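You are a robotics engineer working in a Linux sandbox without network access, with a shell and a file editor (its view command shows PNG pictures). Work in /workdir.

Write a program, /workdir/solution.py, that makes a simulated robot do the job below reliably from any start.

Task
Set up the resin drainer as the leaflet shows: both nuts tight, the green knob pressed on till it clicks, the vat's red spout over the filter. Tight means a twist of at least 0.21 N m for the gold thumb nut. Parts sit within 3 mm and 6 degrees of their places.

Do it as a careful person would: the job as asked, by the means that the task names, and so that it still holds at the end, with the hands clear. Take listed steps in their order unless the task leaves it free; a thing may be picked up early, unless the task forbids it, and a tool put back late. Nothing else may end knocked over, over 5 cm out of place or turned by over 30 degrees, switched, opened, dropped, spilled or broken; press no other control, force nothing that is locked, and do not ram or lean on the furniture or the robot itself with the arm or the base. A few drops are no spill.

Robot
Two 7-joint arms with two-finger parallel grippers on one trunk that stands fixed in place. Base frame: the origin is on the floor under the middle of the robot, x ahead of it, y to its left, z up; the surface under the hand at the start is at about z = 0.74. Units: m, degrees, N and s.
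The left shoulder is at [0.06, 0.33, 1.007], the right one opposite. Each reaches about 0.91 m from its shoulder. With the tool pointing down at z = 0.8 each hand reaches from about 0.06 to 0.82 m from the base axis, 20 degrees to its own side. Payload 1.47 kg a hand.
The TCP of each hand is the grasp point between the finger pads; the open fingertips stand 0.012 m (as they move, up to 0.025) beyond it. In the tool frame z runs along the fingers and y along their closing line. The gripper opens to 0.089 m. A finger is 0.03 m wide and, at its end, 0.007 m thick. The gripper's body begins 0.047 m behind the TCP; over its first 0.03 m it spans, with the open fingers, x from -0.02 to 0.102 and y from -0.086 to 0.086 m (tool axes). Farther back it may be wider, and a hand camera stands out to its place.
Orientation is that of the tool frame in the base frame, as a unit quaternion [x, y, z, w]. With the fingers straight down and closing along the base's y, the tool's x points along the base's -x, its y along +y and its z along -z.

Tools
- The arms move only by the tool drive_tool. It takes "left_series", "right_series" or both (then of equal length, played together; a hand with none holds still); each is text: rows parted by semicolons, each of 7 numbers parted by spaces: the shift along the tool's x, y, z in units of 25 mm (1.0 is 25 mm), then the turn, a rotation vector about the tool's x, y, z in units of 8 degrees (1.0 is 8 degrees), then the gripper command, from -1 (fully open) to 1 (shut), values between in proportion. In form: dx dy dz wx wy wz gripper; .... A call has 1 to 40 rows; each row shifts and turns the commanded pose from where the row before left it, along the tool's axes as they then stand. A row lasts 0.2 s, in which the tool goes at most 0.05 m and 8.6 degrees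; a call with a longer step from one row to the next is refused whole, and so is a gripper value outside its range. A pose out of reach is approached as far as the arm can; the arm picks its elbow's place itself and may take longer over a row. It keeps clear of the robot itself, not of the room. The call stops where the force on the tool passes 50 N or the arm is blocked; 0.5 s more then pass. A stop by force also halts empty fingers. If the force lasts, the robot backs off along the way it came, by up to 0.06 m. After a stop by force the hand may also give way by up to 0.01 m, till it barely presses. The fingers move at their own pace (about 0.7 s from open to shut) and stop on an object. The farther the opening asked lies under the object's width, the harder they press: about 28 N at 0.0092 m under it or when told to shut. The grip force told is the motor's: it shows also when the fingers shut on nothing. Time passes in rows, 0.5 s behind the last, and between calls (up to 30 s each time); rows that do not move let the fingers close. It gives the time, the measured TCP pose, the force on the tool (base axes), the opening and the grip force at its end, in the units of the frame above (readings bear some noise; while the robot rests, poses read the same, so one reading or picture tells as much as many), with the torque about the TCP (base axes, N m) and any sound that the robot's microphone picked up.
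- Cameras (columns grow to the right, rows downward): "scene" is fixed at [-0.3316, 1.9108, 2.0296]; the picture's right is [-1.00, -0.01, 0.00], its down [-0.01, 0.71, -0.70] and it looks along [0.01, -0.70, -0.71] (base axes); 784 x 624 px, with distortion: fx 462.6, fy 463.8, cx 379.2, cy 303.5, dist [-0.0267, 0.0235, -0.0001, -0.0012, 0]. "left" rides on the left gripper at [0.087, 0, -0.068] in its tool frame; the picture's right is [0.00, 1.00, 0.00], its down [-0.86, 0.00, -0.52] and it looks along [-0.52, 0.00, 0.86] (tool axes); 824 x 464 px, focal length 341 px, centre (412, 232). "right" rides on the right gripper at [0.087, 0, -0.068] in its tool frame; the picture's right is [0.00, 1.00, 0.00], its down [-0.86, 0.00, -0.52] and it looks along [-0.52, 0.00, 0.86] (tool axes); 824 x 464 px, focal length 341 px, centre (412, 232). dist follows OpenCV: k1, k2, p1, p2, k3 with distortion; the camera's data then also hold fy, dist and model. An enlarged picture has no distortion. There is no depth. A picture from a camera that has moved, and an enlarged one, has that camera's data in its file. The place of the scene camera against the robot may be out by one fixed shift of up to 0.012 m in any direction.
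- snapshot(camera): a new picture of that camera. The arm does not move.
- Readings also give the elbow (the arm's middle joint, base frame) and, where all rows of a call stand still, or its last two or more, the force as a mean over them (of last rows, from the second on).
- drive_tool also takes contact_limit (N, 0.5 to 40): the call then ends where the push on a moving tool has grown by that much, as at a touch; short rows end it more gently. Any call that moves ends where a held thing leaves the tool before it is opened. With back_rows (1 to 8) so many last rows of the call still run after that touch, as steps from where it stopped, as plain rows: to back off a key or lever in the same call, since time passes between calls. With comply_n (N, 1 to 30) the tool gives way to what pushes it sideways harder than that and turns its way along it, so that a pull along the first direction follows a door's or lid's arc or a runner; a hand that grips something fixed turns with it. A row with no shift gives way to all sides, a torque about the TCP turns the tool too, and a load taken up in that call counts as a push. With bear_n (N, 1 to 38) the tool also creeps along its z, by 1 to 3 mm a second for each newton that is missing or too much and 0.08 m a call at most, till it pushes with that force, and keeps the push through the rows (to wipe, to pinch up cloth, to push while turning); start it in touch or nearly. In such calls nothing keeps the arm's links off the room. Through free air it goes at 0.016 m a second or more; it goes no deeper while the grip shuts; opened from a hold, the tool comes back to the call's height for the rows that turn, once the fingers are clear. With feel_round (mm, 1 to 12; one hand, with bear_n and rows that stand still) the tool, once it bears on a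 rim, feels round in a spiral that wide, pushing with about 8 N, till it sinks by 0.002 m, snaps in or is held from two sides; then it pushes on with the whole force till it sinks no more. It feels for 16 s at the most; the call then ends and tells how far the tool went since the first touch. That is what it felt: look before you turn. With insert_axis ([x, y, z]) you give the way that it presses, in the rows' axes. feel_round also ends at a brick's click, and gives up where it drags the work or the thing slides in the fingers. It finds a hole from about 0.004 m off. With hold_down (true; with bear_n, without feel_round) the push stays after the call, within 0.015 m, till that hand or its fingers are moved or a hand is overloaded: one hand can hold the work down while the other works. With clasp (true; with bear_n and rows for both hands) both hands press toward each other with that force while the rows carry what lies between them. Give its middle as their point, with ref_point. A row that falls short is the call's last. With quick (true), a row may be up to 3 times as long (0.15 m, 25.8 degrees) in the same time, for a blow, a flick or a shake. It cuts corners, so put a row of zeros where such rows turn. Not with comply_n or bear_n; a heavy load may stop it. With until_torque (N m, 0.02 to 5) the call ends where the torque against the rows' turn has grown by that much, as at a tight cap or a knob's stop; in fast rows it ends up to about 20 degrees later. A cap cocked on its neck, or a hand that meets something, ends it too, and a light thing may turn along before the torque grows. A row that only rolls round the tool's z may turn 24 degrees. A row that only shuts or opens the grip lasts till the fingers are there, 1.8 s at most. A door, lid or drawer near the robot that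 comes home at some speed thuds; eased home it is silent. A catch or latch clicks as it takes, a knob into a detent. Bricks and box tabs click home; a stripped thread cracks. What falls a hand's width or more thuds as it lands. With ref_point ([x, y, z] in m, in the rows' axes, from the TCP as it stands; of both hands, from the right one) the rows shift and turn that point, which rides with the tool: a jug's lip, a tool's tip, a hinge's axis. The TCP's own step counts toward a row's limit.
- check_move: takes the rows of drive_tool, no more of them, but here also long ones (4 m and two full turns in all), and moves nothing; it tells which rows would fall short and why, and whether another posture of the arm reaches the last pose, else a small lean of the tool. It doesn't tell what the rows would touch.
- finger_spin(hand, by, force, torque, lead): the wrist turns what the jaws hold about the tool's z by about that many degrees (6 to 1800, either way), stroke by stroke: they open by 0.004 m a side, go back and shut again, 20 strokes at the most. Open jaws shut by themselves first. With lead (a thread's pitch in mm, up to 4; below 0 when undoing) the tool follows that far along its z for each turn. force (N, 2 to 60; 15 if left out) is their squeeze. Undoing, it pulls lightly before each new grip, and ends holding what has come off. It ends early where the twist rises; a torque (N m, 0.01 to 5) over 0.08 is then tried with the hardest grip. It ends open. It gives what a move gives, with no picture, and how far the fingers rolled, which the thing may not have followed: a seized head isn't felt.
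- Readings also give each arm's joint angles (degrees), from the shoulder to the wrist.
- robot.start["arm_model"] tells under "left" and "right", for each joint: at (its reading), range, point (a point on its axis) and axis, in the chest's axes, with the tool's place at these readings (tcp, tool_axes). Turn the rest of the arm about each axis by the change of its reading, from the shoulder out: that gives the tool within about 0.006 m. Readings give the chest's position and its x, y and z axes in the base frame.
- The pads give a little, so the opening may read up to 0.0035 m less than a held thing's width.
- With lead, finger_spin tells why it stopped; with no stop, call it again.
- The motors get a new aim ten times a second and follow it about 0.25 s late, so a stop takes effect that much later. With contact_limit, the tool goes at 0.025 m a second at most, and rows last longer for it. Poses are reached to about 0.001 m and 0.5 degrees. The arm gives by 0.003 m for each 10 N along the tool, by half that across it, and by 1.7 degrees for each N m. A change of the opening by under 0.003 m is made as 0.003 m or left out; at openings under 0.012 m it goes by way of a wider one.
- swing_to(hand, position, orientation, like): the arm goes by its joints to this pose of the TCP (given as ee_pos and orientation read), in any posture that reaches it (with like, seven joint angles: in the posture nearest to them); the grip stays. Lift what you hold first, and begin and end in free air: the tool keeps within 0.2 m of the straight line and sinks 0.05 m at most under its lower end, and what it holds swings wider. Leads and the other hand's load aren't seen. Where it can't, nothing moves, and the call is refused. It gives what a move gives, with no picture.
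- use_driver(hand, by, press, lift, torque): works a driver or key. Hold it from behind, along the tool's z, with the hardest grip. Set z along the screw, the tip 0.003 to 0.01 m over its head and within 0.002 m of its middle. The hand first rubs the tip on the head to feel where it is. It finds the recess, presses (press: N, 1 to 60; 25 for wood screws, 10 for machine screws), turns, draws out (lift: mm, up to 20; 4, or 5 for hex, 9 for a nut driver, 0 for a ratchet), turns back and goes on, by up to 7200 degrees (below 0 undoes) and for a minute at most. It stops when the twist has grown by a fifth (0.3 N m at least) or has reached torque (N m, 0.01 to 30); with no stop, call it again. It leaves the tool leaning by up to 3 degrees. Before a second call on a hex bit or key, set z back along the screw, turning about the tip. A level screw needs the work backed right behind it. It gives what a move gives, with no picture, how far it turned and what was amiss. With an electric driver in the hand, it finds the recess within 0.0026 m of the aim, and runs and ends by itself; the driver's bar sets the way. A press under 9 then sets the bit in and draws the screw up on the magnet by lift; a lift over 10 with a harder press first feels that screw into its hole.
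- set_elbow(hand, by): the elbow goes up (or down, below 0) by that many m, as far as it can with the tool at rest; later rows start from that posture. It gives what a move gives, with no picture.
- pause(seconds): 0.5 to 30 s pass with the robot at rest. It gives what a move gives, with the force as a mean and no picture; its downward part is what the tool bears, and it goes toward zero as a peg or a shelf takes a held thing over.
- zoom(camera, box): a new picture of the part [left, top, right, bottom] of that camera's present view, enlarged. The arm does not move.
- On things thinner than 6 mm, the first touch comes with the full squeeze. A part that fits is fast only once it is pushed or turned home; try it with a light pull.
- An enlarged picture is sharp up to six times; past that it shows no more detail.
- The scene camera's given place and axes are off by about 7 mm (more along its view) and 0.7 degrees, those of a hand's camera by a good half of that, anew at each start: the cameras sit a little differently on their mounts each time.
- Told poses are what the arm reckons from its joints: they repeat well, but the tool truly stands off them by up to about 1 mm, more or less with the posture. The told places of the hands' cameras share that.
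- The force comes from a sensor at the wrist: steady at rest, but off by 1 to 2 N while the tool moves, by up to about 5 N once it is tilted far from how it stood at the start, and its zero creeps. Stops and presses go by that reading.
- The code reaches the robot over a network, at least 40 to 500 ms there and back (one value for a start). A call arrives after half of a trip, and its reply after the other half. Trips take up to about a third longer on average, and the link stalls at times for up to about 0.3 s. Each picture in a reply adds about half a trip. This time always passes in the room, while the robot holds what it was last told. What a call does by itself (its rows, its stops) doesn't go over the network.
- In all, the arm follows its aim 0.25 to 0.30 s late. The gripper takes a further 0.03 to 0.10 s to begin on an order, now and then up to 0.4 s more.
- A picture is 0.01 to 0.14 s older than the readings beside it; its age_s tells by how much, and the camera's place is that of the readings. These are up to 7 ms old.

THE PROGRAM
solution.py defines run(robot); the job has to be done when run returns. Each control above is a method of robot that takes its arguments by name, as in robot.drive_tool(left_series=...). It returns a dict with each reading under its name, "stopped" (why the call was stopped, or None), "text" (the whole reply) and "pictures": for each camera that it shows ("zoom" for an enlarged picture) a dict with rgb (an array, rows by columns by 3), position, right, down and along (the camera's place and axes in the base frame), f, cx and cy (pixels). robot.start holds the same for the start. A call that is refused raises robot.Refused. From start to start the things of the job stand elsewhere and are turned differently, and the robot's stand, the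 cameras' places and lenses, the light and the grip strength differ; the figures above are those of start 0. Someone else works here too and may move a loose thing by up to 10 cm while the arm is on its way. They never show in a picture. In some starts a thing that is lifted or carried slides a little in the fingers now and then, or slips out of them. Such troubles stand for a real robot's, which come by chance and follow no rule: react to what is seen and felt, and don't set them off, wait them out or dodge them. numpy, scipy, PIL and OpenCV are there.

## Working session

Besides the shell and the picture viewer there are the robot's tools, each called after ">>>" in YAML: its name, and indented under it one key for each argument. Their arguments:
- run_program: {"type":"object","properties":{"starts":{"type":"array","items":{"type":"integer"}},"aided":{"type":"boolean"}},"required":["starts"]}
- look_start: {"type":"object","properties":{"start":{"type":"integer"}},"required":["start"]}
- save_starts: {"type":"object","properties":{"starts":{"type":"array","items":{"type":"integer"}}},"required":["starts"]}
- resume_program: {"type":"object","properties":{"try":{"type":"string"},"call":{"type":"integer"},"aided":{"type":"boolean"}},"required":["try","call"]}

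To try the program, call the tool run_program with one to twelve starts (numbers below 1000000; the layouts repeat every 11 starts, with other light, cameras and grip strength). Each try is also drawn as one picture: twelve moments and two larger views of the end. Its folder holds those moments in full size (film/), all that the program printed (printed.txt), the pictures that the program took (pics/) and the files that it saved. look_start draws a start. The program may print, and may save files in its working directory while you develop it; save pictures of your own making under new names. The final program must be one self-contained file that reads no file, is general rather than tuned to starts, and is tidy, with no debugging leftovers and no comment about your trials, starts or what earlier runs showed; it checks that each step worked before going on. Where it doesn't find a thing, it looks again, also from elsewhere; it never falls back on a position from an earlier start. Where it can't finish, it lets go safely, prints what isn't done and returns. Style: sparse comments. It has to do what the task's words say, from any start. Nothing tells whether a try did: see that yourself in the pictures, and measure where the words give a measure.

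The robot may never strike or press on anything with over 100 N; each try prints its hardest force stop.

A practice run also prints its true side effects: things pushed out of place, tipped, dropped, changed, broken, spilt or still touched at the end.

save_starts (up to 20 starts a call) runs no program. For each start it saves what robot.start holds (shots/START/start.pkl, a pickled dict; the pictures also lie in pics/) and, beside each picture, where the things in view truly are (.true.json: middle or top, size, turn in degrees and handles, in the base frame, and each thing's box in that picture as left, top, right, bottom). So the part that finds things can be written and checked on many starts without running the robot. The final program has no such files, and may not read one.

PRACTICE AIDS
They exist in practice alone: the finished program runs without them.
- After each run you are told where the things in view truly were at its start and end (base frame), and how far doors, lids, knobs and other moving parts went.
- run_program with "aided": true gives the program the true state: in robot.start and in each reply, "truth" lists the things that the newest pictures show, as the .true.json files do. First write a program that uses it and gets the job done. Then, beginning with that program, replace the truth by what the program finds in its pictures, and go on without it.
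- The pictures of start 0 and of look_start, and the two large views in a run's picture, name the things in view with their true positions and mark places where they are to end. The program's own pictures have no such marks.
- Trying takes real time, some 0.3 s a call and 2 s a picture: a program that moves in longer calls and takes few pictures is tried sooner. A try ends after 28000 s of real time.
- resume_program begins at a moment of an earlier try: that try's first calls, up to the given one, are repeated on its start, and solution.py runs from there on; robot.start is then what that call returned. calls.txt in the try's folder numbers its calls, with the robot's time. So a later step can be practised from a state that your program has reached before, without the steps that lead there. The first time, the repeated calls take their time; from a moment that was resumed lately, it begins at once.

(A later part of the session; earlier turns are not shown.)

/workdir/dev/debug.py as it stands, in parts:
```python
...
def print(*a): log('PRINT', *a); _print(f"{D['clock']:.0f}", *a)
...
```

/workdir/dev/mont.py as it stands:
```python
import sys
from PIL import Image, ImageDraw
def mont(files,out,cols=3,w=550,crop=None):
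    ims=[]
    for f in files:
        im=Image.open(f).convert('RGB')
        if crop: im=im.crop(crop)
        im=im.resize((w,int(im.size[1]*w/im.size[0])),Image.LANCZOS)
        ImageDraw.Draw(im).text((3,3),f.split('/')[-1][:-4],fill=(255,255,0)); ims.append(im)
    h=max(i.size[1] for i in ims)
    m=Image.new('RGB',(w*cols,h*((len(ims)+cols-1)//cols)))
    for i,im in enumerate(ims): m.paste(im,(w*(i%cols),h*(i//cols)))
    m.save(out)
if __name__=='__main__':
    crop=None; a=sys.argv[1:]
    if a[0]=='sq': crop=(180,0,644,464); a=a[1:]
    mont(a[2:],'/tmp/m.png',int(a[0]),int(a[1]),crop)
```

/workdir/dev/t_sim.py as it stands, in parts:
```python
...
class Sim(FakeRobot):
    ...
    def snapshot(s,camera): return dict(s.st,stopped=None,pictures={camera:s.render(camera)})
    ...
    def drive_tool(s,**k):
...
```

```bash
cd /workdir && for s in 0 4 7 9; do echo == $s; grep -E "> fetch|< lower|real " runs/013_start$s/log.txt | sed -E 's/ +/ /g' | awk '/fetch/{printf "\n%s %s%s:", $4,$5,$6} /lower/{printf " %s", $5} /real/{print}' ; done
```

```text
== 0

cap lg7(-55):
funnel lg4(-30): 0.4
cap lg6(-45):
post2 lg2(-15): -0.0
cap lg14(-45): -0.0
scraper lg0(0): 6.5 6.4 3.4 3.4 3.6 3.6 3.5 3.5 3.6 3.5 3.8 3.7 3.7 3.8 32.0 6.0 6.0 34.0 6.4 28.9 27.7 2.8
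scraper lg2(-15): -0.0
bottle lg0(0): -3.5
spindle lg0(0): 13.8 13.7 15.4 -0.4
funnel rg0(0): -0.1
roll lg0(0): -0.8
filter lg0(0): 0.3
knob rg3(30): 12.4 12.5 12.3 12.2 12.3 2.9 3.0 12.6 12.7 12.6 3.2 3.2 1.8
knob rg0(0): 0.5
post1 lg1(15): -0.3
post2 lg0(0): -0.2
cradle rg0(0): 19.2 20.6 21.7 17.8 5.1 17.2 7.5 -0.3
nut1 rg2(-15): -0.0
nut2 rg0(0): 5.6 5.9 6.1 0.7
vat rg3(0): 0.41527.5 real 2406 cpu 70 calls 912 pics 242
== 4

cap lg13(45): -3.7
scraper lg0(0): 0.4
bottle lg6(-45): -0.8
spindle rg0(0): 0.1
funnel lg4(-30): -0.3
roll lg0(0): 96.0 95.3 95.5 95.1 95.1 94.9 95.2 94.7 94.9 94.5 94.6 94.3 94.5 94.3 93.8 -9.0
filter lg0(0): -0.5
knob lg1(15): 11.7 12.2 12.6 12.4 3.2 2.8 12.4 12.5 12.3 2.5
post1 lg0(0): 0.3
post2 lg0(0): -0.2
cradle lg0(0): 21.3 20.3 0.4
nut1 rg0(0): 6.2 0.6
nut2 rg2(-15): 0.4
vat rg3(0): 0.1 853.8 real 1346 cpu 57 calls 622 pics 178
== 7

cap lg0(0): -0.3
scraper lg0(0): 3.7 3.4 3.8 3.7 3.4 3.4 3.3 3.3 3.2 3.2 3.2 3.0 2.7
bottle lg3(30): 1.9
spindle lg6(-45): -0.7
funnel rg3(30): 1.3
roll lg2(-15): 114.1 106.0 116.3 0.9
filter lg0(0): -0.2
knob lg6(-45): 10.7 10.4 0.9
post1 lg0(0): 0.3
post2 lg2(-15): -0.3
cradle rg7(0): 1.5
nut1 rg0(0): -0.6
nut2 rg1(15): 5.5 6.0 0.3
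vat rg3(0): 0.5 789.8 real 1238 cpu 52 calls 562 pics 158
== 9

cap lg0(0): -0.1
scraper lg0(0): 0.1
bottle rg0(0): 0.5
spindle rg4(-30): 0.3
funnel lg0(0):
funnel lg5(45): 17.2 17.9 2.1
roll lg2(-15): 99.9 100.5 100.6 100.0 100.4 99.2 105.0 104.8 100.8 -10.3
filter lg0(0): 0.2
knob lg4(-30): 0.6
post1 lg0(0): -0.4
post2 lg0(0): -0.3
cradle rg7(0): 1.3
nut1 rg0(0): -0.3
nut2 rg2(-15): -0.3
vat rg70(25): 1.0 826.2 real 1294 cpu 56 calls 527 pics 149
```

```bash
cd /workdir && grep -n "install ==== \(roll\|filter\)" runs/013_start4/log.txt; python3 dev/lg.py 013_4 175 225 -a -m | cut -c1-175 | head -70
```

```text
226: 201.5  > install ==== roll
351: 313.5  > install ==== filter
 177.3 #121 swing l p [811.2 371.2 865. ] F [-1.2 0.6 -0.4] M [-0.05 -0.18 -0.08] w 64.4 0.0 [31 61 -49 69 26 43 38]
 179.1 #122 drive l 1 p [811.3 370.1 863.5] F [-0.9 0.3 -1.0] M [-0.01 -0.18 -0.05] w 76.3 0.1 q
 179.1 refit v41 funnel True [1.0] 238 tint 0.99 0.00 50 d[-0.2 -0.8 0. ] 0.0deg T[ 0.7 -0.5 0.6]
 179.1 refit v41 block True [0.99] 151 tint 0.90 0.00 9 d[ 0.1 0.9 -0. ] 0.1deg T[ 0.3 0.2 -0. ] yaw -0.2
 179.1 refit v41 post1 True [0.94] 183 tint 0.52 0.48 21 d[-3.2 1.1 -0. ] 1.7deg T[-2.6 1.1 0.5] tilt 1.5/0 yaw -0.4
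 179.1 refit v41 knob True [0.69] 32 tint 0.87 0.13 12 d[ 0.1 -1.5 0. ] 0.0deg T[-0.7 -0.9 0.5]
 181.9 #124 drive l 9 {6} p [825.8 385.1 828.3] F [-0.9 0.5 -0.1] M [-0.07 -0.13 -0.05] w 76.3 0.1 q
 181.9 refit v42 funnel True [0.92] 298 tint 0.79 0.00 50 d[ 0.1 -0.2 0. ] 0.0deg T[ 0.8 -0.8 0.6]
 183.9 #126 drive l 6 {6} p [835.4 394.3 803.3] F [-0.9 0.3 -0.5] M [-0.01 -0.15 -0.05] w 76.3 0.0 q
 183.9 refit v43 funnel True [0.93] 406 tint 0.60 0.00 56 d[-0.1 -0. 0. ] 0.0deg T[ 0.7 -0.8 0.6]
 185.4 #128 drive l 1 p [835.4 394.2 803.6] F [-1.0 0.1 -0.3] M [0.02 -0.18 -0.05] w 58.9 28.0 q
 185.4 held v44 funnel [0.0 0.0] 372 d[-0. -0.2 -0.2] 0.3deg T[ 0.5 -0.7 -0.3] tilt 0.3/0
 187.6 #130 drive l 7 p [835.7 394.5 854.1] F [-0.9 0.6 -0.8] M [-0.06 -0.17 -0.05] w 58.9 28.1 q
 187.6 > insert ==
 189.9 #131 swing l p [537.5 49.1 934.4] F [-0.7 0.4 -0.3] M [-0.05 -0.12 -0.05] w 58.9 28.2 [51 12 -12 114 -35 49 92]
 189.9 held v45 funnel [0.0 0.0] 374 d[0.3 0.1 0.2] 0.4deg T[ 0.4 0.2 -0.5] tilt 0.5/1
 189.9 refit v45 base True [0.85] 446 tint 0.98 0.02 39 d[ 1.7 -0.4 -0. ] 0.1deg T[ 0.8 -0.6 -0. ] yaw -0.3
 189.9 refit v45 bottle True [0.66] 85 tint 0.53 0.00 6 d[1. 2.1 1. ] 75.4deg T[ 1.8 0.9 -0. ]
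 191.5 #133 drive l 3 {5} p [541. 51.6 922. ] F [-0.5 0.5 -0.9] M [-0.05 -0.13 -0.05] w 58.9 28.2 q
 191.5 held v46 funnel [0.0 0.0] 320 d[-0.4 -0.1 -0.4] 0.5deg T[ 0.1 -0.6 -0.7] tilt 0.5/0
 191.5 refit v46 bottle True [0.62] 146 tint 1.00 0.00 1 d[-1.6 -1.6 0. ] 0.0deg T[ 0.2 -0.7 -0. ]
 192.6 #135 drive l 1 p [538.4 48.9 929.4] F [-0.6 0.3 -0.6] M [-0.04 -0.12 -0.03] w 58.9 28.3 q
 193.6 #136 drive l 2 {5} p [538.3 49.8 922.3] F [-0.8 0.2 -0.6] M [-0.02 -0.15 -0.04] w 58.9 28.0 q
 193.6 held v47 funnel [0.0 0.0] 312 d[-0.1 0.1 -0.2] 0.1deg T[ 0.6 -0.5 -0.3] tilt 0.2/1
 193.6 refit v47 bottle True [0.66] 191 tint 0.40 0.00 3 d[ 0.1 -0. 0. ] 0.0deg T[ 0.2 -0.7 -0. ]
 194.7 #138 drive l 1 p [539.5 50. 920.7] F [-0.8 0.3 -0.5] M [-0.04 -0.14 -0.04] w 58.9 27.8 q
 196.6 #139 drive l 6 {5} p [538.7 49.2 911.9] F [-0.9 0.1 -1.0] M [0.0 -0.19 -0.03] w 58.9 28.0 q
 198.9 #140 drive l 8 {5} p [539.3 48.8 898.9] F [-0.8 0.6 0.4] M [-0.07 -0.1 -0.04] w 58.9 28.2 STOP8 
 198.9 < lower height -0.3 off [ 0.3 -0.8]
 198.9 > release ==
 199.9 #141 drive l 1 p [539.3 48.8 898.9] F [-0.9 0.4 -0.1] M [-0.05 -0.14 -0.04] w 69.9 0.0 q
 201.5 #142 drive l 5 p [512.6 34. 951.6] F [-0.8 0.5 -0.7] M [-0.04 -0.16 -0.06] w 69.9 0.1 q
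 201.5 refit v48 base True [0.85] 470 tint 0.95 0.02 42 d[-0.2 -0.2 0. ] 0.0deg T[ 0.6 -0.7 -0. ] yaw -0.3
 201.5 refit v48 funnel True [0.99] 249 tint 1.00 0.00 50 d[0.1 0.4 0.4] 0.1deg T[ 0.5 -0.3 0.8] tilt 0.3/0
 201.5 < confirm funnel seat d[ 0.5 -0.4 0.2] 0.3deg
 201.5 > install ==== roll
 201.5 > fetch roll l g0(0) 0.4+0.4=0.8 to [0.64 0.03]
 203.7 #144 swing l p [487.3 486.7 903.6] F [-0.1 0.3 0.0] M [-0.04 -0.03 0.01] w 69.9 0.1 [16 2 -37 126 2 52 114]
 204.7 #145 drive l 1 p [487.7 486.1 903.4] F [-0.3 0.1 0.0] M [-0.02 -0.06 0.01] w 73.9 0.0 q
 204.7 refit v49 roll True [0.91] 297 tint 0.68 0.00 22 d[0.3 0. 0. ] 0.0deg T[ 1.4 -0.1 0. ]
 204.7 refit v49 block True [0.97] 306 tint 0.98 0.00 56 d[ 1.2 -0.3 0. ] 0.1deg T[ 1.6 -0. -0. ] yaw -0.1
 204.7 refit v49 post2 True [0.64] 96 tint 0.67 0.33 28 d[-0. -0.3 0. ] 2.8deg T[1.5 0. 0.5] tilt 0.2/0 yaw -1.5
 207.4 #147 drive l 9 {6} p [489.1 486. 861.1] F [-0.2 -0.2 0.3] M [0.03 -0.04 0.02] w 73.9 0.1 q
 207.4 refit v50 roll True [0.91] 389 tint 0.77 0.00 26 d[-0.5 0.1 0. ] 0.0deg T[1. 0. 0.]
 209.5 #149 drive l 6 {6} p [488.2 485.8 833.5] F [0.0 0.2 0.2] M [-0.03 0.0 0.03] w 73.9 0.1 q
 209.5 refit v51 roll True [0.91] 449 tint 0.76 0.00 26 d[ 0. -0.1 0. ] 0.0deg T[ 1. -0. 0.]
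 210.7 #151 drive l 1 p [488.7 485.8 834.1] F [0.7 0.3 2.6] M [0.0 0.04 0.0] w 51.9 22.5 q
 210.7 held v52 roll [0.58 0.34] 336 d[-0.2 0.4 0.2] 0.6deg T[ 0.9 0.6 -0.2] tilt 0.9/0
 213.0 #153 drive l 7 p [488.3 486.2 882.6] F [-0.2 0.1 -0.2] M [-0.02 -0.03 0.01] w 51.9 22.4 q
 213.0 > insert ==
 214.8 #154 swing l p [ 602.6 214.1 1058.3] F [-0.3 -0.2 -0.5] M [0.02 -0.05 0.01] w 51.9 21.9 [26 16 -14 82 -2 82 89]
 217.0 #155 swing l p [ 636.5 26.5 1009.5] F [-0.1 0.3 0.2] M [-0.03 -0.03 0.01] w 51.9 22.5 [28 41 0 52 0 88 74]
 217.0 held v53 roll [0.53 0.36] 333 d[-0. 0.4 0.2] 0.4deg T[ 0.3 -1.4 -1. ] tilt 0.5/1
 217.0 refit v53 base True [0.81] 545 tint 0.96 0.02 48 d[ 0.3 -0.2 0. ] 0.0deg T[ 0.9 -0.9 -0. ] yaw -0.3
 219.5 #157 drive l 3 {5} p [637.3 23.4 995.2] F [-0.1 0.0 0.3] M [-0.01 -0.02 0.01] w 51.9 22.5 q
 219.5 held v54 roll [0.96 0.03] 159 d[-7. -0.9 19.6] 1.0deg T[ -4.9 -5.9 -19.9] tilt 0.8/1
 219.5 refit v54 spindle True [1.0] 71 tint 0.00 0.00 0 d[-0.1 0.1 -0. ] 0.0deg T[ 1. -0.6 -1. ] tilt 0.4/0
 221.2 #159 drive l 4 p [ 641.8 30.7 1021.8] F [-0.6 0.2 0.0] M [-0.02 -0.1 0.01] w 51.9 22.5 q
 222.2 #160 drive l 2 {5} p [ 642.1 29.8 1016.3] F [0.4 -0.5 -0.2] M [0.06 0.06 0.02] w 51.9 22.9 q
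 222.2 held v55 roll [0.0 0.0] 180 d[-0.2 0.3 0.1] 0.1deg T[ -5.3 -6.2 -19.9] tilt 0.2/0
 222.2 refit v55 spindle True [1.0] 69 tint 0.00 0.00 0 d[-0. -0.1 -0. ] 0.0deg T[ 0.9 -0.7 -1. ] tilt 0.4/0
 223.4 #162 drive l 1 p [ 642.1 29.7 1013.5] F [-0.7 0.3 -0.4] M [-0.05 -0.12 0.02] w 51.9 22.3 q
 225.0 #163 drive l 5 {5} p [ 641.6 30.3 1005.5] F [0.0 0.1 -0.6] M [-0.03 0.0 0.02] w 51.9 22.3 q
```

```bash
cd /workdir && for s in 0 4 7 9; do echo == $s; awk '/fetch roll/{f=1} /install ==== filter/{f=0} f' runs/013_start$s/log.txt | grep -E "^ *[0-9.]+ +#" | sed -E 's/.*#([0-9]+) .* w ([0-9.]+) ([0-9.]+).*/\2:\3/' | tr '\n' ' ' | cut -c1-600; echo; done; python3 dev/mont.py 2 800 runs/013_start4/v052_roll.jpg runs/013_start4/v054_roll_z.jpg $(ls runs/013_start7/v*_roll*.jpg | head -3 | tail -2)
```

```text
== 0
70.0:0.1 42.4:0.1 74.4:0.1 74.4:0.1 74.4:0.0 52.4:22.2 52.4:21.9 52.4:22.3 52.0:26.7 52.0:26.7 52.0:26.9 52.0:27.2 57.2:27.6 56.8:27.9 68.0:0.0 68.0:0.1 

== 4
69.9:0.1 73.9:0.0 73.9:0.1 73.9:0.1 51.9:22.5 51.9:22.4 51.9:21.9 51.9:22.5 51.9:22.5 51.9:22.5 51.9:22.9 51.9:22.3 51.9:22.3 51.9:22.6 51.9:22.2 51.9:22.4 51.9:22.3 51.9:22.4 51.9:22.3 51.9:22.9 51.9:22.9 51.9:23.0 51.9:22.3 51.9:23.0 51.9:22.3 51.9:22.8 51.9:22.6 51.9:22.2 51.9:22.6 51.9:22.8 51.9:22.1 51.9:23.1 51.9:22.5 51.9:22.6 51.9:23.0 51.9:22.8 51.9:22.3 51.9:22.6 51.9:23.0 51.9:22.0 51.9:22.4 51.9:22.1 51.9:22.2 51.9:22.4 51.9:22.4 51.9:22.3 51.9:22.3 51.9:22.1 51.9:22.8 51.9:22.1 51.9:22.0 51.9:22.4 51.9:22.0 51.9:22.8 51.9:22.5 51.9:22.0 56.8:27.8 56.8:27.6 67.6:0.0 67.6:0.0 

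== 7
70.1:0.1 41.6:0.0 73.6:0.0 73.6:0.0 73.6:0.0 52.5:24.3 52.5:24.1 52.5:24.4 52.5:24.4 52.5:24.6 52.5:23.8 52.5:24.2 52.5:24.4 57.3:28.1 57.9:28.4 57.9:27.3 57.9:27.9 57.9:28.0 57.9:28.3 57.9:28.1 57.9:28.1 68.0:0.0 68.0:0.0 

== 9
70.3:0.1 70.3:0.0 74.5:0.1 74.5:0.1 74.5:0.1 51.2:26.7 51.2:26.7 51.2:26.6 51.2:26.3 51.2:27.0 51.2:26.2 51.2:26.6 51.2:26.7 51.2:26.4 51.2:26.5 51.2:26.5 51.2:26.5 51.2:26.6 51.2:26.9 51.2:26.4 51.2:26.4 51.2:26.4 51.2:26.9 51.2:26.2 51.2:25.7 51.2:25.9 51.2:26.2 51.2:26.1 51.2:25.8 51.2:25.8 50.7:25.1 50.7:24.7 50.7:24.9 50.7:24.7 50.7:24.7 50.7:24.4 50.7:24.7 50.7:24.7 50.7:24.5 50.7:25.0 50.7:24.9 55.7:27.7 56.0:27.9 56.0:28.2 68.3:0.0 68.3:0.1 
```

View /tmp/m.png

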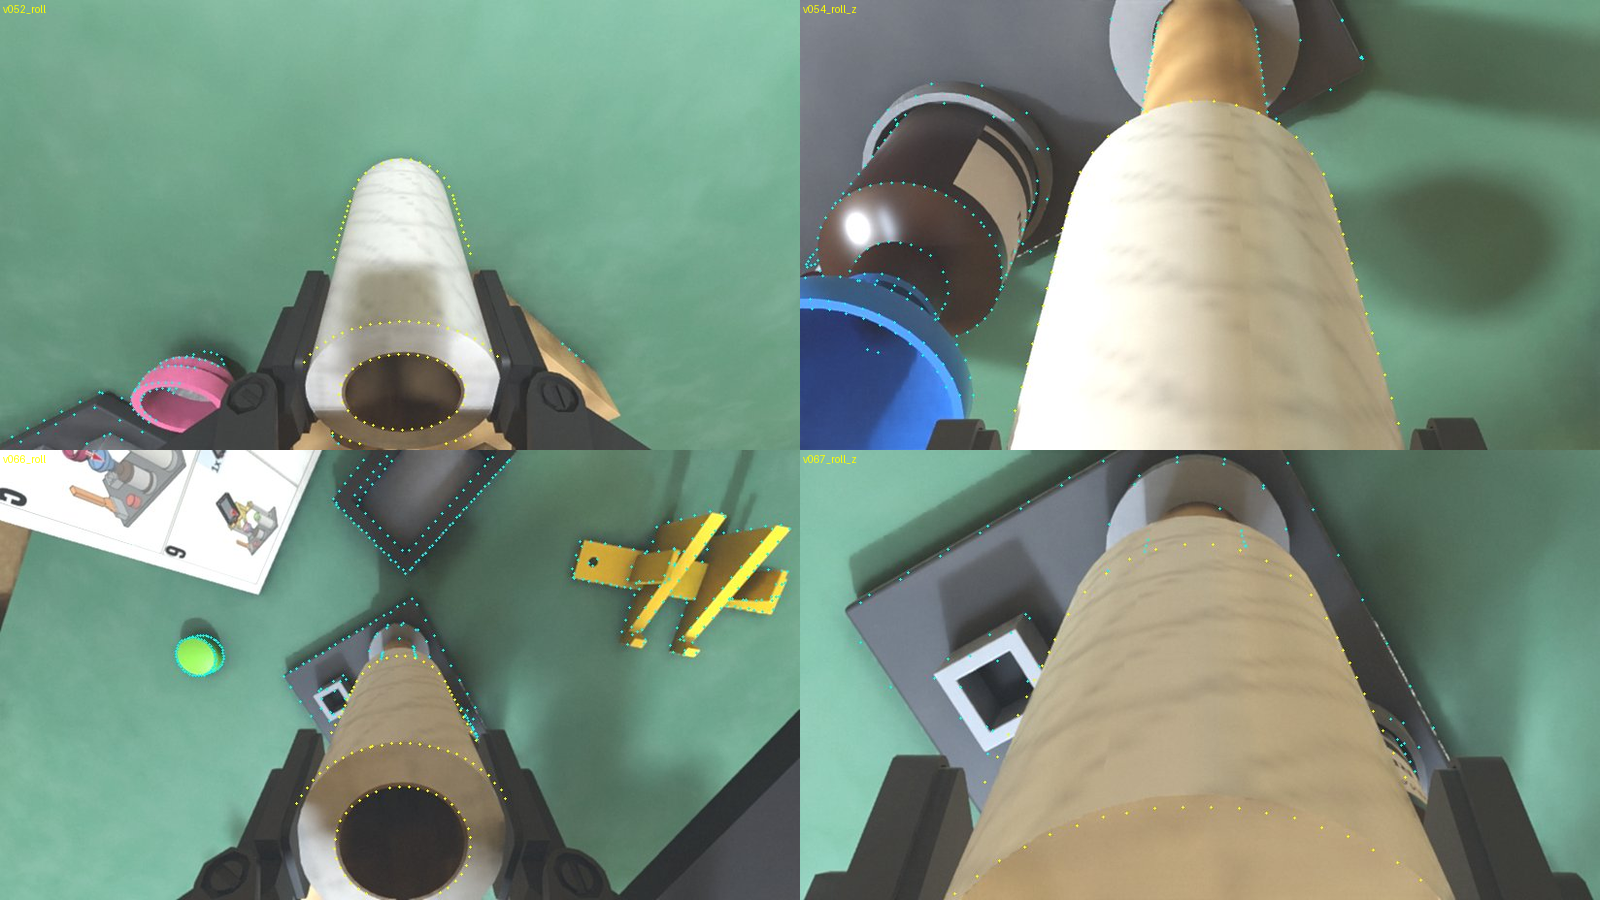

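```bash
cd /workdir && for s in 0 4 7 9; do echo == $s; grep -B1 -E "^ *[0-9.]+ +held" runs/013_start$s/log.txt | awk '/drive . 1 /{w=$0; sub(/.* w /,"",w); split(w,a," "); next} /held/{ if (a[1]!="" && $4!=last) printf "%s %s/%s; ", $4, a[1], a[2]; last=$4; a[1]=""}'; echo; done; python3 dev/lg.py 013_4 20 62 -a | cut -c1-150 | grep -v "refit.*\(block\|post\|scraper\)" | tail -32
cat > solution.py <<'EOF'
import numpy as np
def run(robot):
    s = robot.start; h = 'left'
    def go(w, dz=0, n=1):
        r = robot.drive_tool(left_series=';'.join([f"0 0 {dz} 0 0 0 {1 - 2 * w / 88.8:.4f}"] * n)); return r['left_opening'] * 1000, r['left_grasp_force'], r['left_ft_force'][2]
    for w in (57, 56, 55, 54, 53, 50):
        print(w, go(w), go(w, -0.2, 4), [(x['centre'], x['tilt']) for x in robot.snapshot(camera=h)['truth'] if 'roll' in x['name']], go(w, 0.2, 4)); go(70)
EOF
```

```text
== 0
funnel 58.0/27.9; post2 20.0/28.0; cap 32.8/27.6; scraper 13.2/27.9; bottle 52.8/27.9; spindle 31.6/28.1; funnel 58.0/28.2; roll 52.4/22.2; filter 58.0/27.9; knob 41.6/28.2; post1 20.0/27.9; post2 20.0/28.0; cradle 70.4/27.6; nut1 28.0/28.1; nut2 27.2/28.1; vat 12.0/28.4; 
== 4
cap 32.8/28.2; scraper 13.3/27.6; bottle 53.9/27.8; spindle 31.6/27.6; funnel 58.9/28.0; roll 51.9/22.5; filter 59.7/27.9; knob 41.5/27.6; post1 20.0/27.9; post2 20.0/27.8; cradle 69.9/27.5; nut1 27.3/28.0; nut2 27.3/27.8; vat 11.9/27.6; 
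== 7
cap 32.8/28.4; scraper 12.8/27.9; bottle 53.6/27.9; spindle 32.0/27.7; funnel 60.0/27.9; roll 52.5/24.3; filter 60.0/27.5; knob 41.3/28.0; post1 20.0/28.1; post2 20.0/27.9; cradle 70.1/27.7; nut1 28.0/27.6; nut2 28.0/27.7; vat 12.0/27.6; 
== 9
cap 32.8/27.6; scraper 13.2/27.5; bottle 53.5/28.0; spindle 31.6/27.9; funnel 58.0/27.7; roll 51.2/26.7; filter 58.8/28.0; knob 42.0/28.0; post1 19.9/28.2; post2 19.9/28.2; cradle 70.0/28.1; nut1 28.0/28.1; nut2 27.7/27.9; vat 12.0/28.3; 
 21.8 < find base 1.05 [0.55 0.09 0.76] on None T[0.1 0.4 0. ] yaw -0.4
 21.8 < find block 1.17 [0.63 0.36 0.76] on None T[0.7 0.3 0. ] yaw -0.2
 21.8 < find vat 1.00 [ 0.7 -0.25 0.75] on None T[-0.2 -0.1 -0.4] yaw -0.0
 21.8 < find post1 1.05 [0.67 0.46 0.84] on block T[ 0.7 -0.4 0.5] tilt 0.6/0 yaw 0.7
 21.8 < find post2 1.10 [0.67 0.39 0.84] on block T[ 0.1 -0.1 0.5] tilt 0.2/0 yaw 1.0
 21.8 < find scraper 1.11 [0.6 0.27 0.81] on block T[ 0.4 0.5 -0.1] tilt 2.3/2 yaw -0.2
 21.8 < find funnel 0.96 [0.84 0.4 0.77] on None T[ 1. -0. 0.6]
 21.8 < find knob 1.06 [0.81 0.24 0.75] on None T[ 0. -0.1 0.5]
 21.8 < find cap 1.05 [0.75 0.49 0.76] on None T[-5.4 1.5 7.5] tilt 90.0/0
 21.8 < find filter 1.05 [0.48 0.29 0.76] on None T[0.3 0.4 0.1]
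 21.8 < find spindle 1.09 [ 0.67 -0.06 0.81] on None T[ 0.1 0.8 -0.5]
 21.8 < find roll 1.19 [0.49 0.49 0.8 ] on None T[ 1.1 -0.1 0. ]
 21.8 < find bottle 0.93 [0.92 0.25 0.79] on None T[ 1. -0.3 0. ]
 21.8 < find nut1 1.01 [ 0.75 -0.44 0.75] on None T[ 0.2 -0.1 0.1]
 21.8 < find nut2 1.05 [ 0.68 -0.43 0.75] on None T[ 0.2 -0.7 0.1]
 21.8 < survey ([] [[-0.2 -0.4 -2.0 0.2 -0.0 0.4] [0.8 -0.1 -3.6 -0.3 0.1 0.1]] array([ 0.21 -0.55]) array([1.01 0.89])) [23s]
 21.8 > install ==== cap
 21.8 > fetch cap l g13(45) 5.1+0.9=6.0 to [0.47 0.05]
 47.7 #18 swing r p [ 270.6 -399.5 1160.2] F [0.2 -0.4 0.1] w 88.7 0.1 [2 -46 -10 121 -7 104 31]
 48.9 #19 drive l 1 p [ 769.9 300.1 1099.9] F [-0.6 0.8 -0.2] w 48.7 0.0 q
 51.1 #20 swing l p [ 743.9 465.2 1005. ] F [-0.7 0.0 -1.2] w 48.7 0.1 [24 62 -62 46 13 82 72]
 52.2 #21 swing l p [748.3 458.5 847.3] F [-0.8 -0.2 -1.8] w 48.7 0.1 [30 76 -64 57 17 68 86]
 52.2 refit v10 cap False [0.29] 78 tint 0.95 0.05 43 d[0. 0. 0.] 0.0deg T[-5.4 1.5 7.5] tilt 90.0/0
 55.1 #23 drive l 10 {6} p [747.5 463.6 801.8] F [-0.9 0.1 -1.2] w 48.7 0.0 q
 55.1 refit v11 cap False [0.27] 100 tint 0.93 0.02 41 d[0. 0. 0.] 0.0deg T[-5.4 1.5 7.5] tilt 90.0/0
 57.3 #25 drive l 7 {6} p [748.7 468.8 772.4] F [-0.8 -0.2 -1.3] w 48.7 0.1 q
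 57.3 refit v12 cap True [0.38] 94 tint 0.97 0.02 42 d[5.3 2.4 0. ] 3.4deg T[-0.2 3.9 7.5] tilt 90.0/0
 58.6 #27 drive l 2 {6} p [755.2 470.7 770.2] F [-1.0 0.0 -1.6] w 48.7 0.2 q
 59.6 #28 drive l 1 p [755.2 471.1 772. ] F [-1.2 -0.2 -1.3] w 32.8 28.2 q
 59.6 held v13 cap [0.37 0.22] 58 d[0.4 0. 0.1] 0.2deg T[0.5 4.2 6.7] tilt 89.8/0
 61.8 #30 drive l 7 p [754.9 471.7 821.7] F [-1.2 -0.1 -1.6] w 32.8 27.7 q
 61.8 > insert ==
```

>>> resume_program:
  try: "013_start4"
  call: 150
  aided: true

```text
start 4: the program ran to its end; ended at 240 s after 30 calls; force stops 0; side effects: none; picture: runs/023_start4/film.png
truly, at the start (base frame, m): drainer base middle [0.55, 0.09, 0.761], turned -14.0 degrees; square post middle [0.673, 0.455, 0.837], turned -90.0 degrees; square post middle [0.673, 0.39, 0.837], turned -90.0 degrees; small brown bottle middle [0.916, 0.247, 0.79], turned 89.0 degrees; blue funnel middle [0.836, 0.396, 0.767], turned 145.0 degrees; pink filter middle [0.476, 0.292, 0.759], turned -96.0 degrees; yellow cradle middle [0.43, -0.165, 0.769], turned 71.0 degrees; small black vat middle [0.698, -0.252, 0.754], turned -13.0 degrees; orange scraper middle [0.598, 0.267, 0.808], turned -90.0 degrees; red bottle top middle [0.753, 0.488, 0.749], turned 110.0 degrees; wooden spindle middle [0.67, -0.065, 0.812], turned -127.0 degrees; short paper roll middle [0.487, 0.486, 0.795], turned 174.0 degrees; gold thumb nut middle [0.747, -0.44, 0.747], turned 163.0 degrees; gold thumb nut middle [0.68, -0.428, 0.747], turned -151.0 degrees; green knob middle [0.808, 0.24, 0.749], turned 11.0 degrees; wooden parts block middle [0.628, 0.365, 0.757], turned -90.0 degrees
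truly, at the end (base frame, m): drainer base middle [0.55, 0.09, 0.761], turned -14.0 degrees; square post middle [0.673, 0.455, 0.837], turned -90.0 degrees; square post middle [0.673, 0.39, 0.837], turned -90.0 degrees; small brown bottle middle [0.54, 0.051, 0.804], turned -1.0 degrees; blue funnel middle [0.54, 0.05, 0.863], turned 130.0 degrees; pink filter middle [0.476, 0.292, 0.759], turned -96.0 degrees; yellow cradle middle [0.43, -0.165, 0.769], turned 71.0 degrees; small black vat middle [0.698, -0.252, 0.754], turned -13.0 degrees; orange scraper middle [0.426, 0.08, 0.816], turned 165.0 degrees; red bottle top middle [0.469, 0.052, 0.781], turned -90.0 degrees; wooden spindle middle [0.637, 0.026, 0.826], turned -112.0 degrees; short paper roll middle [0.487, 0.486, 0.795], turned 175.0 degrees; gold thumb nut middle [0.747, -0.44, 0.747], turned 163.0 degrees; gold thumb nut middle [0.68, -0.428, 0.747], turned -151.0 degrees; wooden parts block middle [0.628, 0.365, 0.757], turned -90.0 degrees
57 (57.1, 0.3, -0.3) (57.1, 0.4, -0.1) [([0.487, 0.486, 0.815], 0)] (57.1, 0.2, 0.2)
56 (56.800000000000004, 1.3, 0.4) (56.800000000000004, 1.1, 0.0) [([0.487, 0.486, 0.815], 0)] (56.800000000000004, 1.4, 0.0)
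55 (55.7, 2.8, 0.6) (55.7, 2.8, -0.3) [([0.487, 0.486, 0.815], 0)] (55.7, 2.6, 0.0)
54 (55.7, 2.6, 0.3) (55.1, 3.7, -0.6) [([0.487, 0.486, 0.815], 0)] (55.1, 4.1, 0.5)
53 (54.800000000000004, 4.7, 1.1) (54.800000000000004, 4.4, -0.4) [([0.487, 0.486, 0.814], 0)] (54.800000000000004, 4.7, 0.7)
50 (53.6, 9.9, 1.3) (53.6, 10.0, -0.3) [([0.487, 0.486, 0.814], 0)] (53.6, 9.9, 2.6)
```

```bash
cd /workdir && cat src/a_math.py src/c_shape.py dev/load.py dev/t_held0.py dev/ed.py; cp -r src bak/src_0930
```

```text
import cv2
import numpy as np
from scipy.sparse.csgraph import dijkstra
from scipy.spatial.transform import Rotation

HANDS = ("left", "right")
X, Y, Z = np.eye(3)
BENCH = 0.74
WIDEST = 0.0888
EYE, GAZE = np.array([0.087, 0.0, -0.068]), np.array([-0.52, 0.0, 0.86])


class Trouble(Exception):
    """A step went wrong; the caller looks again and retries."""


class Moved(Trouble):
    """Something is not where the plan had it."""


def other(hand):
    return HANDS[hand == "left"]


# ---------------------------------------------------------------- frames

def spin(i, j, degrees):
    a = np.radians(np.asarray(degrees, float))
    m = np.zeros(a.shape + (4, 4))
    m[...] = np.eye(4)
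    m[..., i, i] = m[..., j, j] = np.cos(a)
    m[..., j, i] = np.sin(a)
    m[..., i, j] = -np.sin(a)
    return m


def rot_x(degrees):
    return spin(1, 2, degrees)


def rot_y(degrees):
    return spin(2, 0, degrees)


def rot_z(degrees):
    return spin(0, 1, degrees)


def shift(x=0.0, y=0.0, z=0.0):
    x, y, z = np.broadcast_arrays(x, y, z)
    m = np.zeros(x.shape + (4, 4))
    m[...] = np.eye(4)
    m[..., 0, 3], m[..., 1, 3], m[..., 2, 3] = x, y, z
    return m


def frame(position, axes):
    m = np.eye(4)
    m[:3, :3], m[:3, 3] = axes, position
    return m


def twist(v):
    return frame(v[:3], Rotation.from_rotvec(v[3:]).as_matrix())


def inverse(m):
    return np.linalg.inv(m)


def apply(m, points):
    return points @ np.swapaxes(m[..., :3, :3], -1, -2) + m[..., None, :3, 3]


def unit(v):
    return v / np.maximum(np.linalg.norm(v, axis=-1, keepdims=True), 1e-12)


def wrap(degrees, period=360.0):
    return (degrees + period / 2) % period - period / 2


def heading(m):
    return np.degrees(np.arctan2(m[1, 0], m[0, 0]))


def lean(m):
    return np.degrees(np.arccos(np.clip(m[2, 2], -1, 1)))


def turn_between(a, b):
    return Rotation.from_matrix(a[:3, :3].T @ b[:3, :3]).as_rotvec()


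def apart(a, b):
    return np.linalg.norm(a[:3, 3] - b[:3, 3])


def blend(a, b, s):
    turned = a[:3, :3] @ Rotation.from_rotvec(turn_between(a, b) * s).as_matrix()
    return frame(a[:3, 3] * (1 - s) + b[:3, 3] * s, turned)


def hand_down(yaw=0.0, pitch=0.0):
    """Tool pointing down, its camera facing toward yaw; pitch lifts the fingers that way."""
    return rot_z(yaw) @ rot_y(180.0 - np.asarray(pitch, float))


# ---------------------------------------------------------------- shapes (built in mm, kept in m)

def loop(outline, z):
    outline = np.asarray(outline, float)
    return np.column_stack([outline, np.full(len(outline), z)])


def oblong(dx, dy):
    return np.array([[1, 1], [-1, 1], [-1, -1], [1, -1]]) * [dx / 2, dy / 2]


def lathe(*profile, at=(0, 0), sides=36):
    """Surface through (radius, z) points, listed outward and upward from the underside."""
    a = np.arange(sides) * 2 * np.pi / sides
    return np.array([loop(r * np.column_stack([np.cos(a), np.sin(a)]) + at, z) for r, z in profile])


def stack(*profile, at=(0, 0)):
    """The same through (dx, dy, z) rectangles."""
    return np.array([loop(oblong(dx, dy) + at, z) for dx, dy, z in profile])


def bar(*profile):
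    """The same through (dx, dy, corner radius, z) rounded rectangles."""
    a = np.radians(np.arange(4)[:, None] * 90 + np.linspace(0, 90, 4))
    arcs = np.stack([np.cos(a), np.sin(a)], -1)
    return np.array([loop((oblong(dx - 2 * r, dy - 2 * r)[:, None] + r * arcs).reshape(-1, 2), z)
                     for dx, dy, r, z in profile])


def prism(outline, low, high):
    middle = np.zeros_like(outline, float) + np.mean(outline, axis=0)
    return np.array([loop(middle, low), loop(outline, low), loop(outline, high), loop(middle, high)])


def brick(dx, dy, low, high, at=(0, 0)):
    return prism(oblong(dx, dy) + at, low, high)


def slab(outline_yz, x, thickness):
    return np.roll(prism(np.array(outline_yz, float), x - thickness / 2, x + thickness / 2), 1, axis=2)


class Mesh:
    """Triangles to hide things with, and the edges that may show in a picture."""

    def __init__(self, *pieces):
        triangles, edges, sides = [], [], []
        for a in pieces:
            a = a / 1000.0
            b = np.roll(a, -1, axis=1)
            normal = unit(np.cross(b[1:] - a[:-1], a[1:] - b[:-1]))
            triangles += [np.stack([a[:-1], b[:-1], b[1:]], 2), np.stack([a[:-1], b[1:], a[1:]], 2)]
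            edges += [np.stack([a[1:-1], b[1:-1]], 2), np.stack([a[:-1], a[1:]], 2)]
            sides += [np.stack([normal[:-1], normal[1:]], 2), np.stack([np.roll(normal, 1, axis=1), normal], 2)]
        triangles, self.edges, self.sides = (np.concatenate([v.reshape(-1, *v.shape[2:]) for v in group])
                                             for group in (triangles, edges, sides))
        normals = np.cross(triangles[:, 1] - triangles[:, 0], triangles[:, 2] - triangles[:, 0])
        areas = np.linalg.norm(normals, axis=1)
        self.triangles, self.normals, self.areas = triangles[areas > 1e-9], unit(normals[areas > 1e-9]), areas[areas > 1e-9]
        self.sharp = (self.sides[:, 0] * self.sides[:, 1]).sum(1) < 0.75
        self.points = np.unique(self.triangles.reshape(-1, 3).round(5), axis=0)
        self.middle = (self.points.min(0) + self.points.max(0)) / 2
        self.radius = np.linalg.norm(self.points - self.middle, axis=1).max()

    def facing(self, eye):
        """Triangles that face the eye and edges that show to it."""
        front = ((eye - self.edges[:, :1]) * self.sides).sum(2) > 0
        shown = (front[:, 0] != front[:, 1]) | (self.sharp & front[:, 0])
        return self.triangles[((eye - self.triangles[:, 0]) * self.normals).sum(1) > 0], np.flatnonzero(shown)

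    def scatter(self, count):
        """Points spread evenly over the surface, and their normals."""
        k = np.arange(count) + 0.5
        i = np.searchsorted(np.cumsum(self.areas) / self.areas.sum(), k / count)
        u, v = np.sqrt(k * 0.7548777 % 1)[:, None], (k * 0.5698403 % 1)[:, None]
        t = self.triangles[i]
        return t[:, 0] * (1 - u) + t[:, 1] * u * (1 - v) + t[:, 2] * u * v, self.normals[i]


class Wire(Mesh):
    """Bare lines, for an outline that is always seen from the same place."""

    def __init__(self, *lines):
        super().__init__(*[np.array([line, line], float) + [[[0, 0, 0]], [[0.1, 0, 0]]] for line in lines])
        self.edges = np.concatenate([np.stack([line[:-1], line[1:]], 1) for line in lines]) / 1000

    def facing(self, eye):
        return self.triangles[:0], np.arange(len(self.edges))


def fingertip(opening):
    """How far the fingertips stand beyond the TCP."""
    return 0.055 * np.sqrt(1 - ((opening - 0.018) / 0.11) ** 2) - 0.030


def finger_mesh(opening, grow=0.0):
    w, tip, pieces = opening * 500, fingertip(opening) * 1000, []
    for s in (1, -1):
        pieces += [brick(30 + 2 * grow, 7 + 2 * grow, tip - 42, tip + grow, (0, s * (w + 3.5))),
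                   brick(30 + 2 * grow, 14 + 2 * grow, tip - 42, tip - 10 + grow, (0, s * (w + 7))),
                   brick(30 + 2 * grow, 28 + 2 * grow, tip - 64, tip - 42 + grow, (0, s * (w + 11)))]
    return Mesh(*pieces)


import glob,sys,pickle,time
for _f in sorted(glob.glob('/workdir/src/[a-y]_*.py')): exec(compile(open(_f).read(),_f,'exec'))
np.set_printoptions(precision=3,suppress=True,linewidth=170)
def savei(n,im): cv2.imwrite(n,np.ascontiguousarray(im[...,::-1]))
def start(s): return pickle.load(open(f'/workdir/shots/{s}/start.pkl','rb'))
exec(open('/workdir/dev/truth.py').read())
L0={h:Lens() for h in HANDS}
def lview(f,lens=None):
    d=pickle.load(open(f,'rb')); t=d['told']
    if lens is None:
        lens=Lens(); lens.mount=d['mount']; lens.green=d.get('green',np.log(np.array([95,125,100.])).astype('f4'))
    v=View(dict(rgb=d['rgb'],position=t[:3,3],right=t[:3,0],down=t[:3,1],along=t[:3,2],f=d['f'],cx=d['centre'][0]+.5,cy=d['centre'][1]+.5),lens,d['tool'],d['opening'],d.get('arm',np.zeros((0,4)))); v.hand=d['hand']; v.opening=d['opening']
    return v
def overlay(v,bodies,box=None,k=3,gain=1.4):
    box=box or (0,0,824,464); im=cv2.resize(np.clip(v.rgb[box[1]:box[3],box[0]:box[2]]*gain,0,255).astype('u1'),None,fx=k,fy=k,interpolation=cv2.INTER_CUBIC)
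    for i,(m,p) in enumerate(bodies):
        o=Outline(v,m,p,bodies[:i]+bodies[i+1:],150)
        for u in (v.project(apply(p,o.local))[0]-box[:2]+.5)*k-.5: cv2.circle(im,(int(round(u[0])),int(round(u[1]))),1 if k>1.2 else 0,(255,255,0) if i%2 else (0,255,255),-1)
    return im
def tposes(L):
    res={}
    for t in L:
        k=NAMES[t['name']]
        if k in('post','nut'): k+='2' if k+'1' in res else '1'
        res[k]=tpose(t)
    return res
def survey(s,run='011'):
    d=pickle.load(open(f'/workdir/runs/{run}_start{s}/survey.pkl','rb')); lens={h:Lens() for h in HANDS}; vs=[]; seen={}
    for v in d['views']:
        h=v['hand']; st=v['state']
        vs.append(View(v['pic'],lens[h],frame(st[h+'_ee_pos'],Rotation.from_quat(st[h+'_orientation']).as_matrix()),st[h+'_opening'],armb(d['start'],st,other(h)))); vs[-1].hand=h
        for t in st.get('truth',[]): seen[(t['name'],tuple(np.round(np.array(t['centre'])*50)))]=t
    return vs,tposes(seen.values())
CC=dict(bench=(0,90,0),blue=(0,0,255),lime=(120,255,0),pink=(255,100,255),red=(255,0,0),orange=(255,128,0),yellow=(255,255,0),wood=(170,120,70),grey=(128,128,128))
def classes(v):
    im=sum(v.colour([n])[...,None]*np.array(c) for n,c in CC.items())
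    k=v.colour(['black'])[...,None]; w=v.colour(['white'])[...,None]
    return (im*(1-k)*(1-w)+255*w).astype('u1')

def armb(s0,st,h):
    chest=frame(s0["chest position"], np.array(s0["chest axes"]).T); links=Chain(s0['arm_model'][h],chest).links(st[h+'_joint angles'])
    return np.concatenate([arm_balls(links),carried(links[3],gripper_balls(WIDEST))])

def rview(run,k):
    """view k of a run like '013_4'; .d holds the state after it was used"""
    folder=f"/workdir/runs/{run.replace('_','_start')}"; f=glob.glob(f'{folder}/v{k:03d}.pkl')
    if not f: return None
    d=pickle.load(open(f[0],'rb')); t=d['told']
    allp=sorted((x for x in glob.glob(f"{folder}/pics/*.png") if 'scene' not in x),key=lambda x:(int(x.split('/')[-1].split('_')[0]),x)); g=[allp[k-1]]
    assert np.abs(np.array(json.load(open(g[0][:-3]+'json'))['position'])-t[:3,3]).max()<5e-4,(run,k)
    lens=Lens(); lens.mount=d['mount']; lens.green=d['green']
    v=View(dict(rgb=cv2.imread(g[0])[...,::-1].copy(),position=t[:3,3],right=t[:3,0],down=t[:3,1],along=t[:3,2],f=d['f'],cx=d['centre'][0]+.5,cy=d['centre'][1]+.5),lens,d['tool'],d['opening'],d['arm'])
    v.hand,v.opening,v.d,v.k,v.run=d['hand'],d['opening'],d,k,run; v.zoomed=d['f']>360
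    return v
def rmeta(run):
    return {int(f[-7:-4]):pickle.load(open(f,'rb')) for f in sorted(glob.glob(f"/workdir/runs/{run.replace('_','_start')}/v*.pkl"))}
def true_of(d,name,near):
    ts=[t for t in d['truth'] if NAMES.get(t['name'])==kind(name)]
    return min(ts,key=lambda t:np.linalg.norm(np.array(t['centre'])-near)) if ts else None
def rsurvey(run,n=9):
    folder=f"/workdir/runs/{run.replace('_','_start')}"; lens={h:Lens() for h in HANDS}; vs=[]
    allp=sorted((x for x in glob.glob(f"{folder}/pics/*.png") if 'scene' not in x),key=lambda x:(int(x.split('/')[-1].split('_')[0]),x))
    M=rmeta(run); n=min(M)-1
    mount={d['hand']:inverse(d['tool'])@d['told'] for d in M.values()}
    for f in allp[:n]:
        j=json.load(open(f[:-3]+'json')); h=f.split('_')[-1][:-4]; pic=dict(j,rgb=cv2.imread(f)[...,::-1].copy())
        cam=frame(j['position'],np.column_stack([j['right'],j['down'],j['along']])); tool=cam@inverse(mount[h]); tool[:3,:3]=Rotation.from_matrix(tool[:3,:3]).as_matrix()
        v=View(pic,lens[h],tool,WIDEST,np.zeros((0,4))); v.hand=h; vs.append(v)
    return vs
exec(open('/workdir/dev/load.py').read())
np.set_printoptions(precision=1)
for run in sys.argv[1:]:
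    last=None
    for k,d in rmeta(run).items():
        if not d['held']: last=None; continue
        n,p,g=d['held']; t=true_of(d,n,d['tool'][:3,3])
        if not t: continue
        c=apply(inverse(d['tool']),np.array([t['centre']]))[0]*1000
        if last is None or last[0]!=n:
            last=(n,c); print(); print(run,k,n,'g',g,c,'est-true',middle(n,p)*1000-c,end=' | ')
        elif np.abs(c-last[1]).max()>1.6: print(k,c-last[1],end=' '); last=(n,c)
def sub(f,a,b,n=1):
    import glob
    f=glob.glob(f'/workdir/src/{f}_*.py')[0]; s=open(f).read(); assert s.count(a)>=1,(f,a); open(f,'w').write(s.replace(a,b,n))
```

```bash
cd /workdir && cat > /tmp/hunt.py <<'EOF'
import numpy as np
rng=np.random.default_rng(0)
spots=np.mgrid[-20:21,-20:21].reshape(2,-1).T*0.25
def nxt(m,S,k,p):
    odds=1/(1+(spots**2).sum(1)/S**2)**2
    for x in m: odds=odds*(1-p*np.exp(-((spots-x)**2).sum(1)/k**2))
    return spots[odds.argmax()]
for S,k,p in ((2,1,.9),(2,.8,.9),(2,.7,.8),(3,.8,.9),(3,1,.9),(1.5,.8,.9),(2.5,.7,.9),(2.5,.6,.9)):
    out=[]
    for sig in (0.8,1.4,2.0):
        N=[]
        for t in range(250):
            e=rng.normal(0,sig,2); m=[]
            for n in range(60):
                a=nxt(m,S,k,p)+rng.normal(0,.4,2)
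                if np.linalg.norm(a-e)<0.75: break
                m.append(a)
            N.append(n+1)
        out.append((round(np.mean(N),1),np.percentile(N,[90,97]).round().tolist()))
    print(S,k,p,out)
EOF
OMP_NUM_THREADS=1 python3 /tmp/hunt.py
```

```text
2 1 0.9 [(np.float64(4.9), [11.0, 22.0]), (np.float64(12.0), [30.0, 58.0]), (np.float64(20.9), [60.0, 60.0])]
2 0.8 0.9 [(np.float64(4.1), [10.0, 17.0]), (np.float64(10.0), [23.0, 43.0]), (np.float64(23.7), [60.0, 60.0])]
2 0.7 0.8 [(np.float64(5.1), [12.0, 19.0]), (np.float64(14.9), [40.0, 60.0]), (np.float64(23.3), [60.0, 60.0])]
3 0.8 0.9 [(np.float64(4.6), [10.0, 16.0]), (np.float64(12.5), [30.0, 46.0]), (np.float64(20.5), [55.0, 60.0])]
3 1 0.9 [(np.float64(8.0), [20.0, 56.0]), (np.float64(13.0), [32.0, 60.0]), (np.float64(19.2), [51.0, 60.0])]
1.5 0.8 0.9 [(np.float64(4.5), [10.0, 18.0]), (np.float64(13.2), [31.0, 60.0]), (np.float64(26.5), [60.0, 60.0])]
2.5 0.7 0.9 [(np.float64(4.4), [9.0, 15.0]), (np.float64(12.3), [28.0, 53.0]), (np.float64(24.6), [60.0, 60.0])]
2.5 0.6 0.9 [(np.float64(4.7), [11.0, 15.0]), (np.float64(12.1), [32.0, 52.0]), (np.float64(25.5), [60.0, 60.0])]
```

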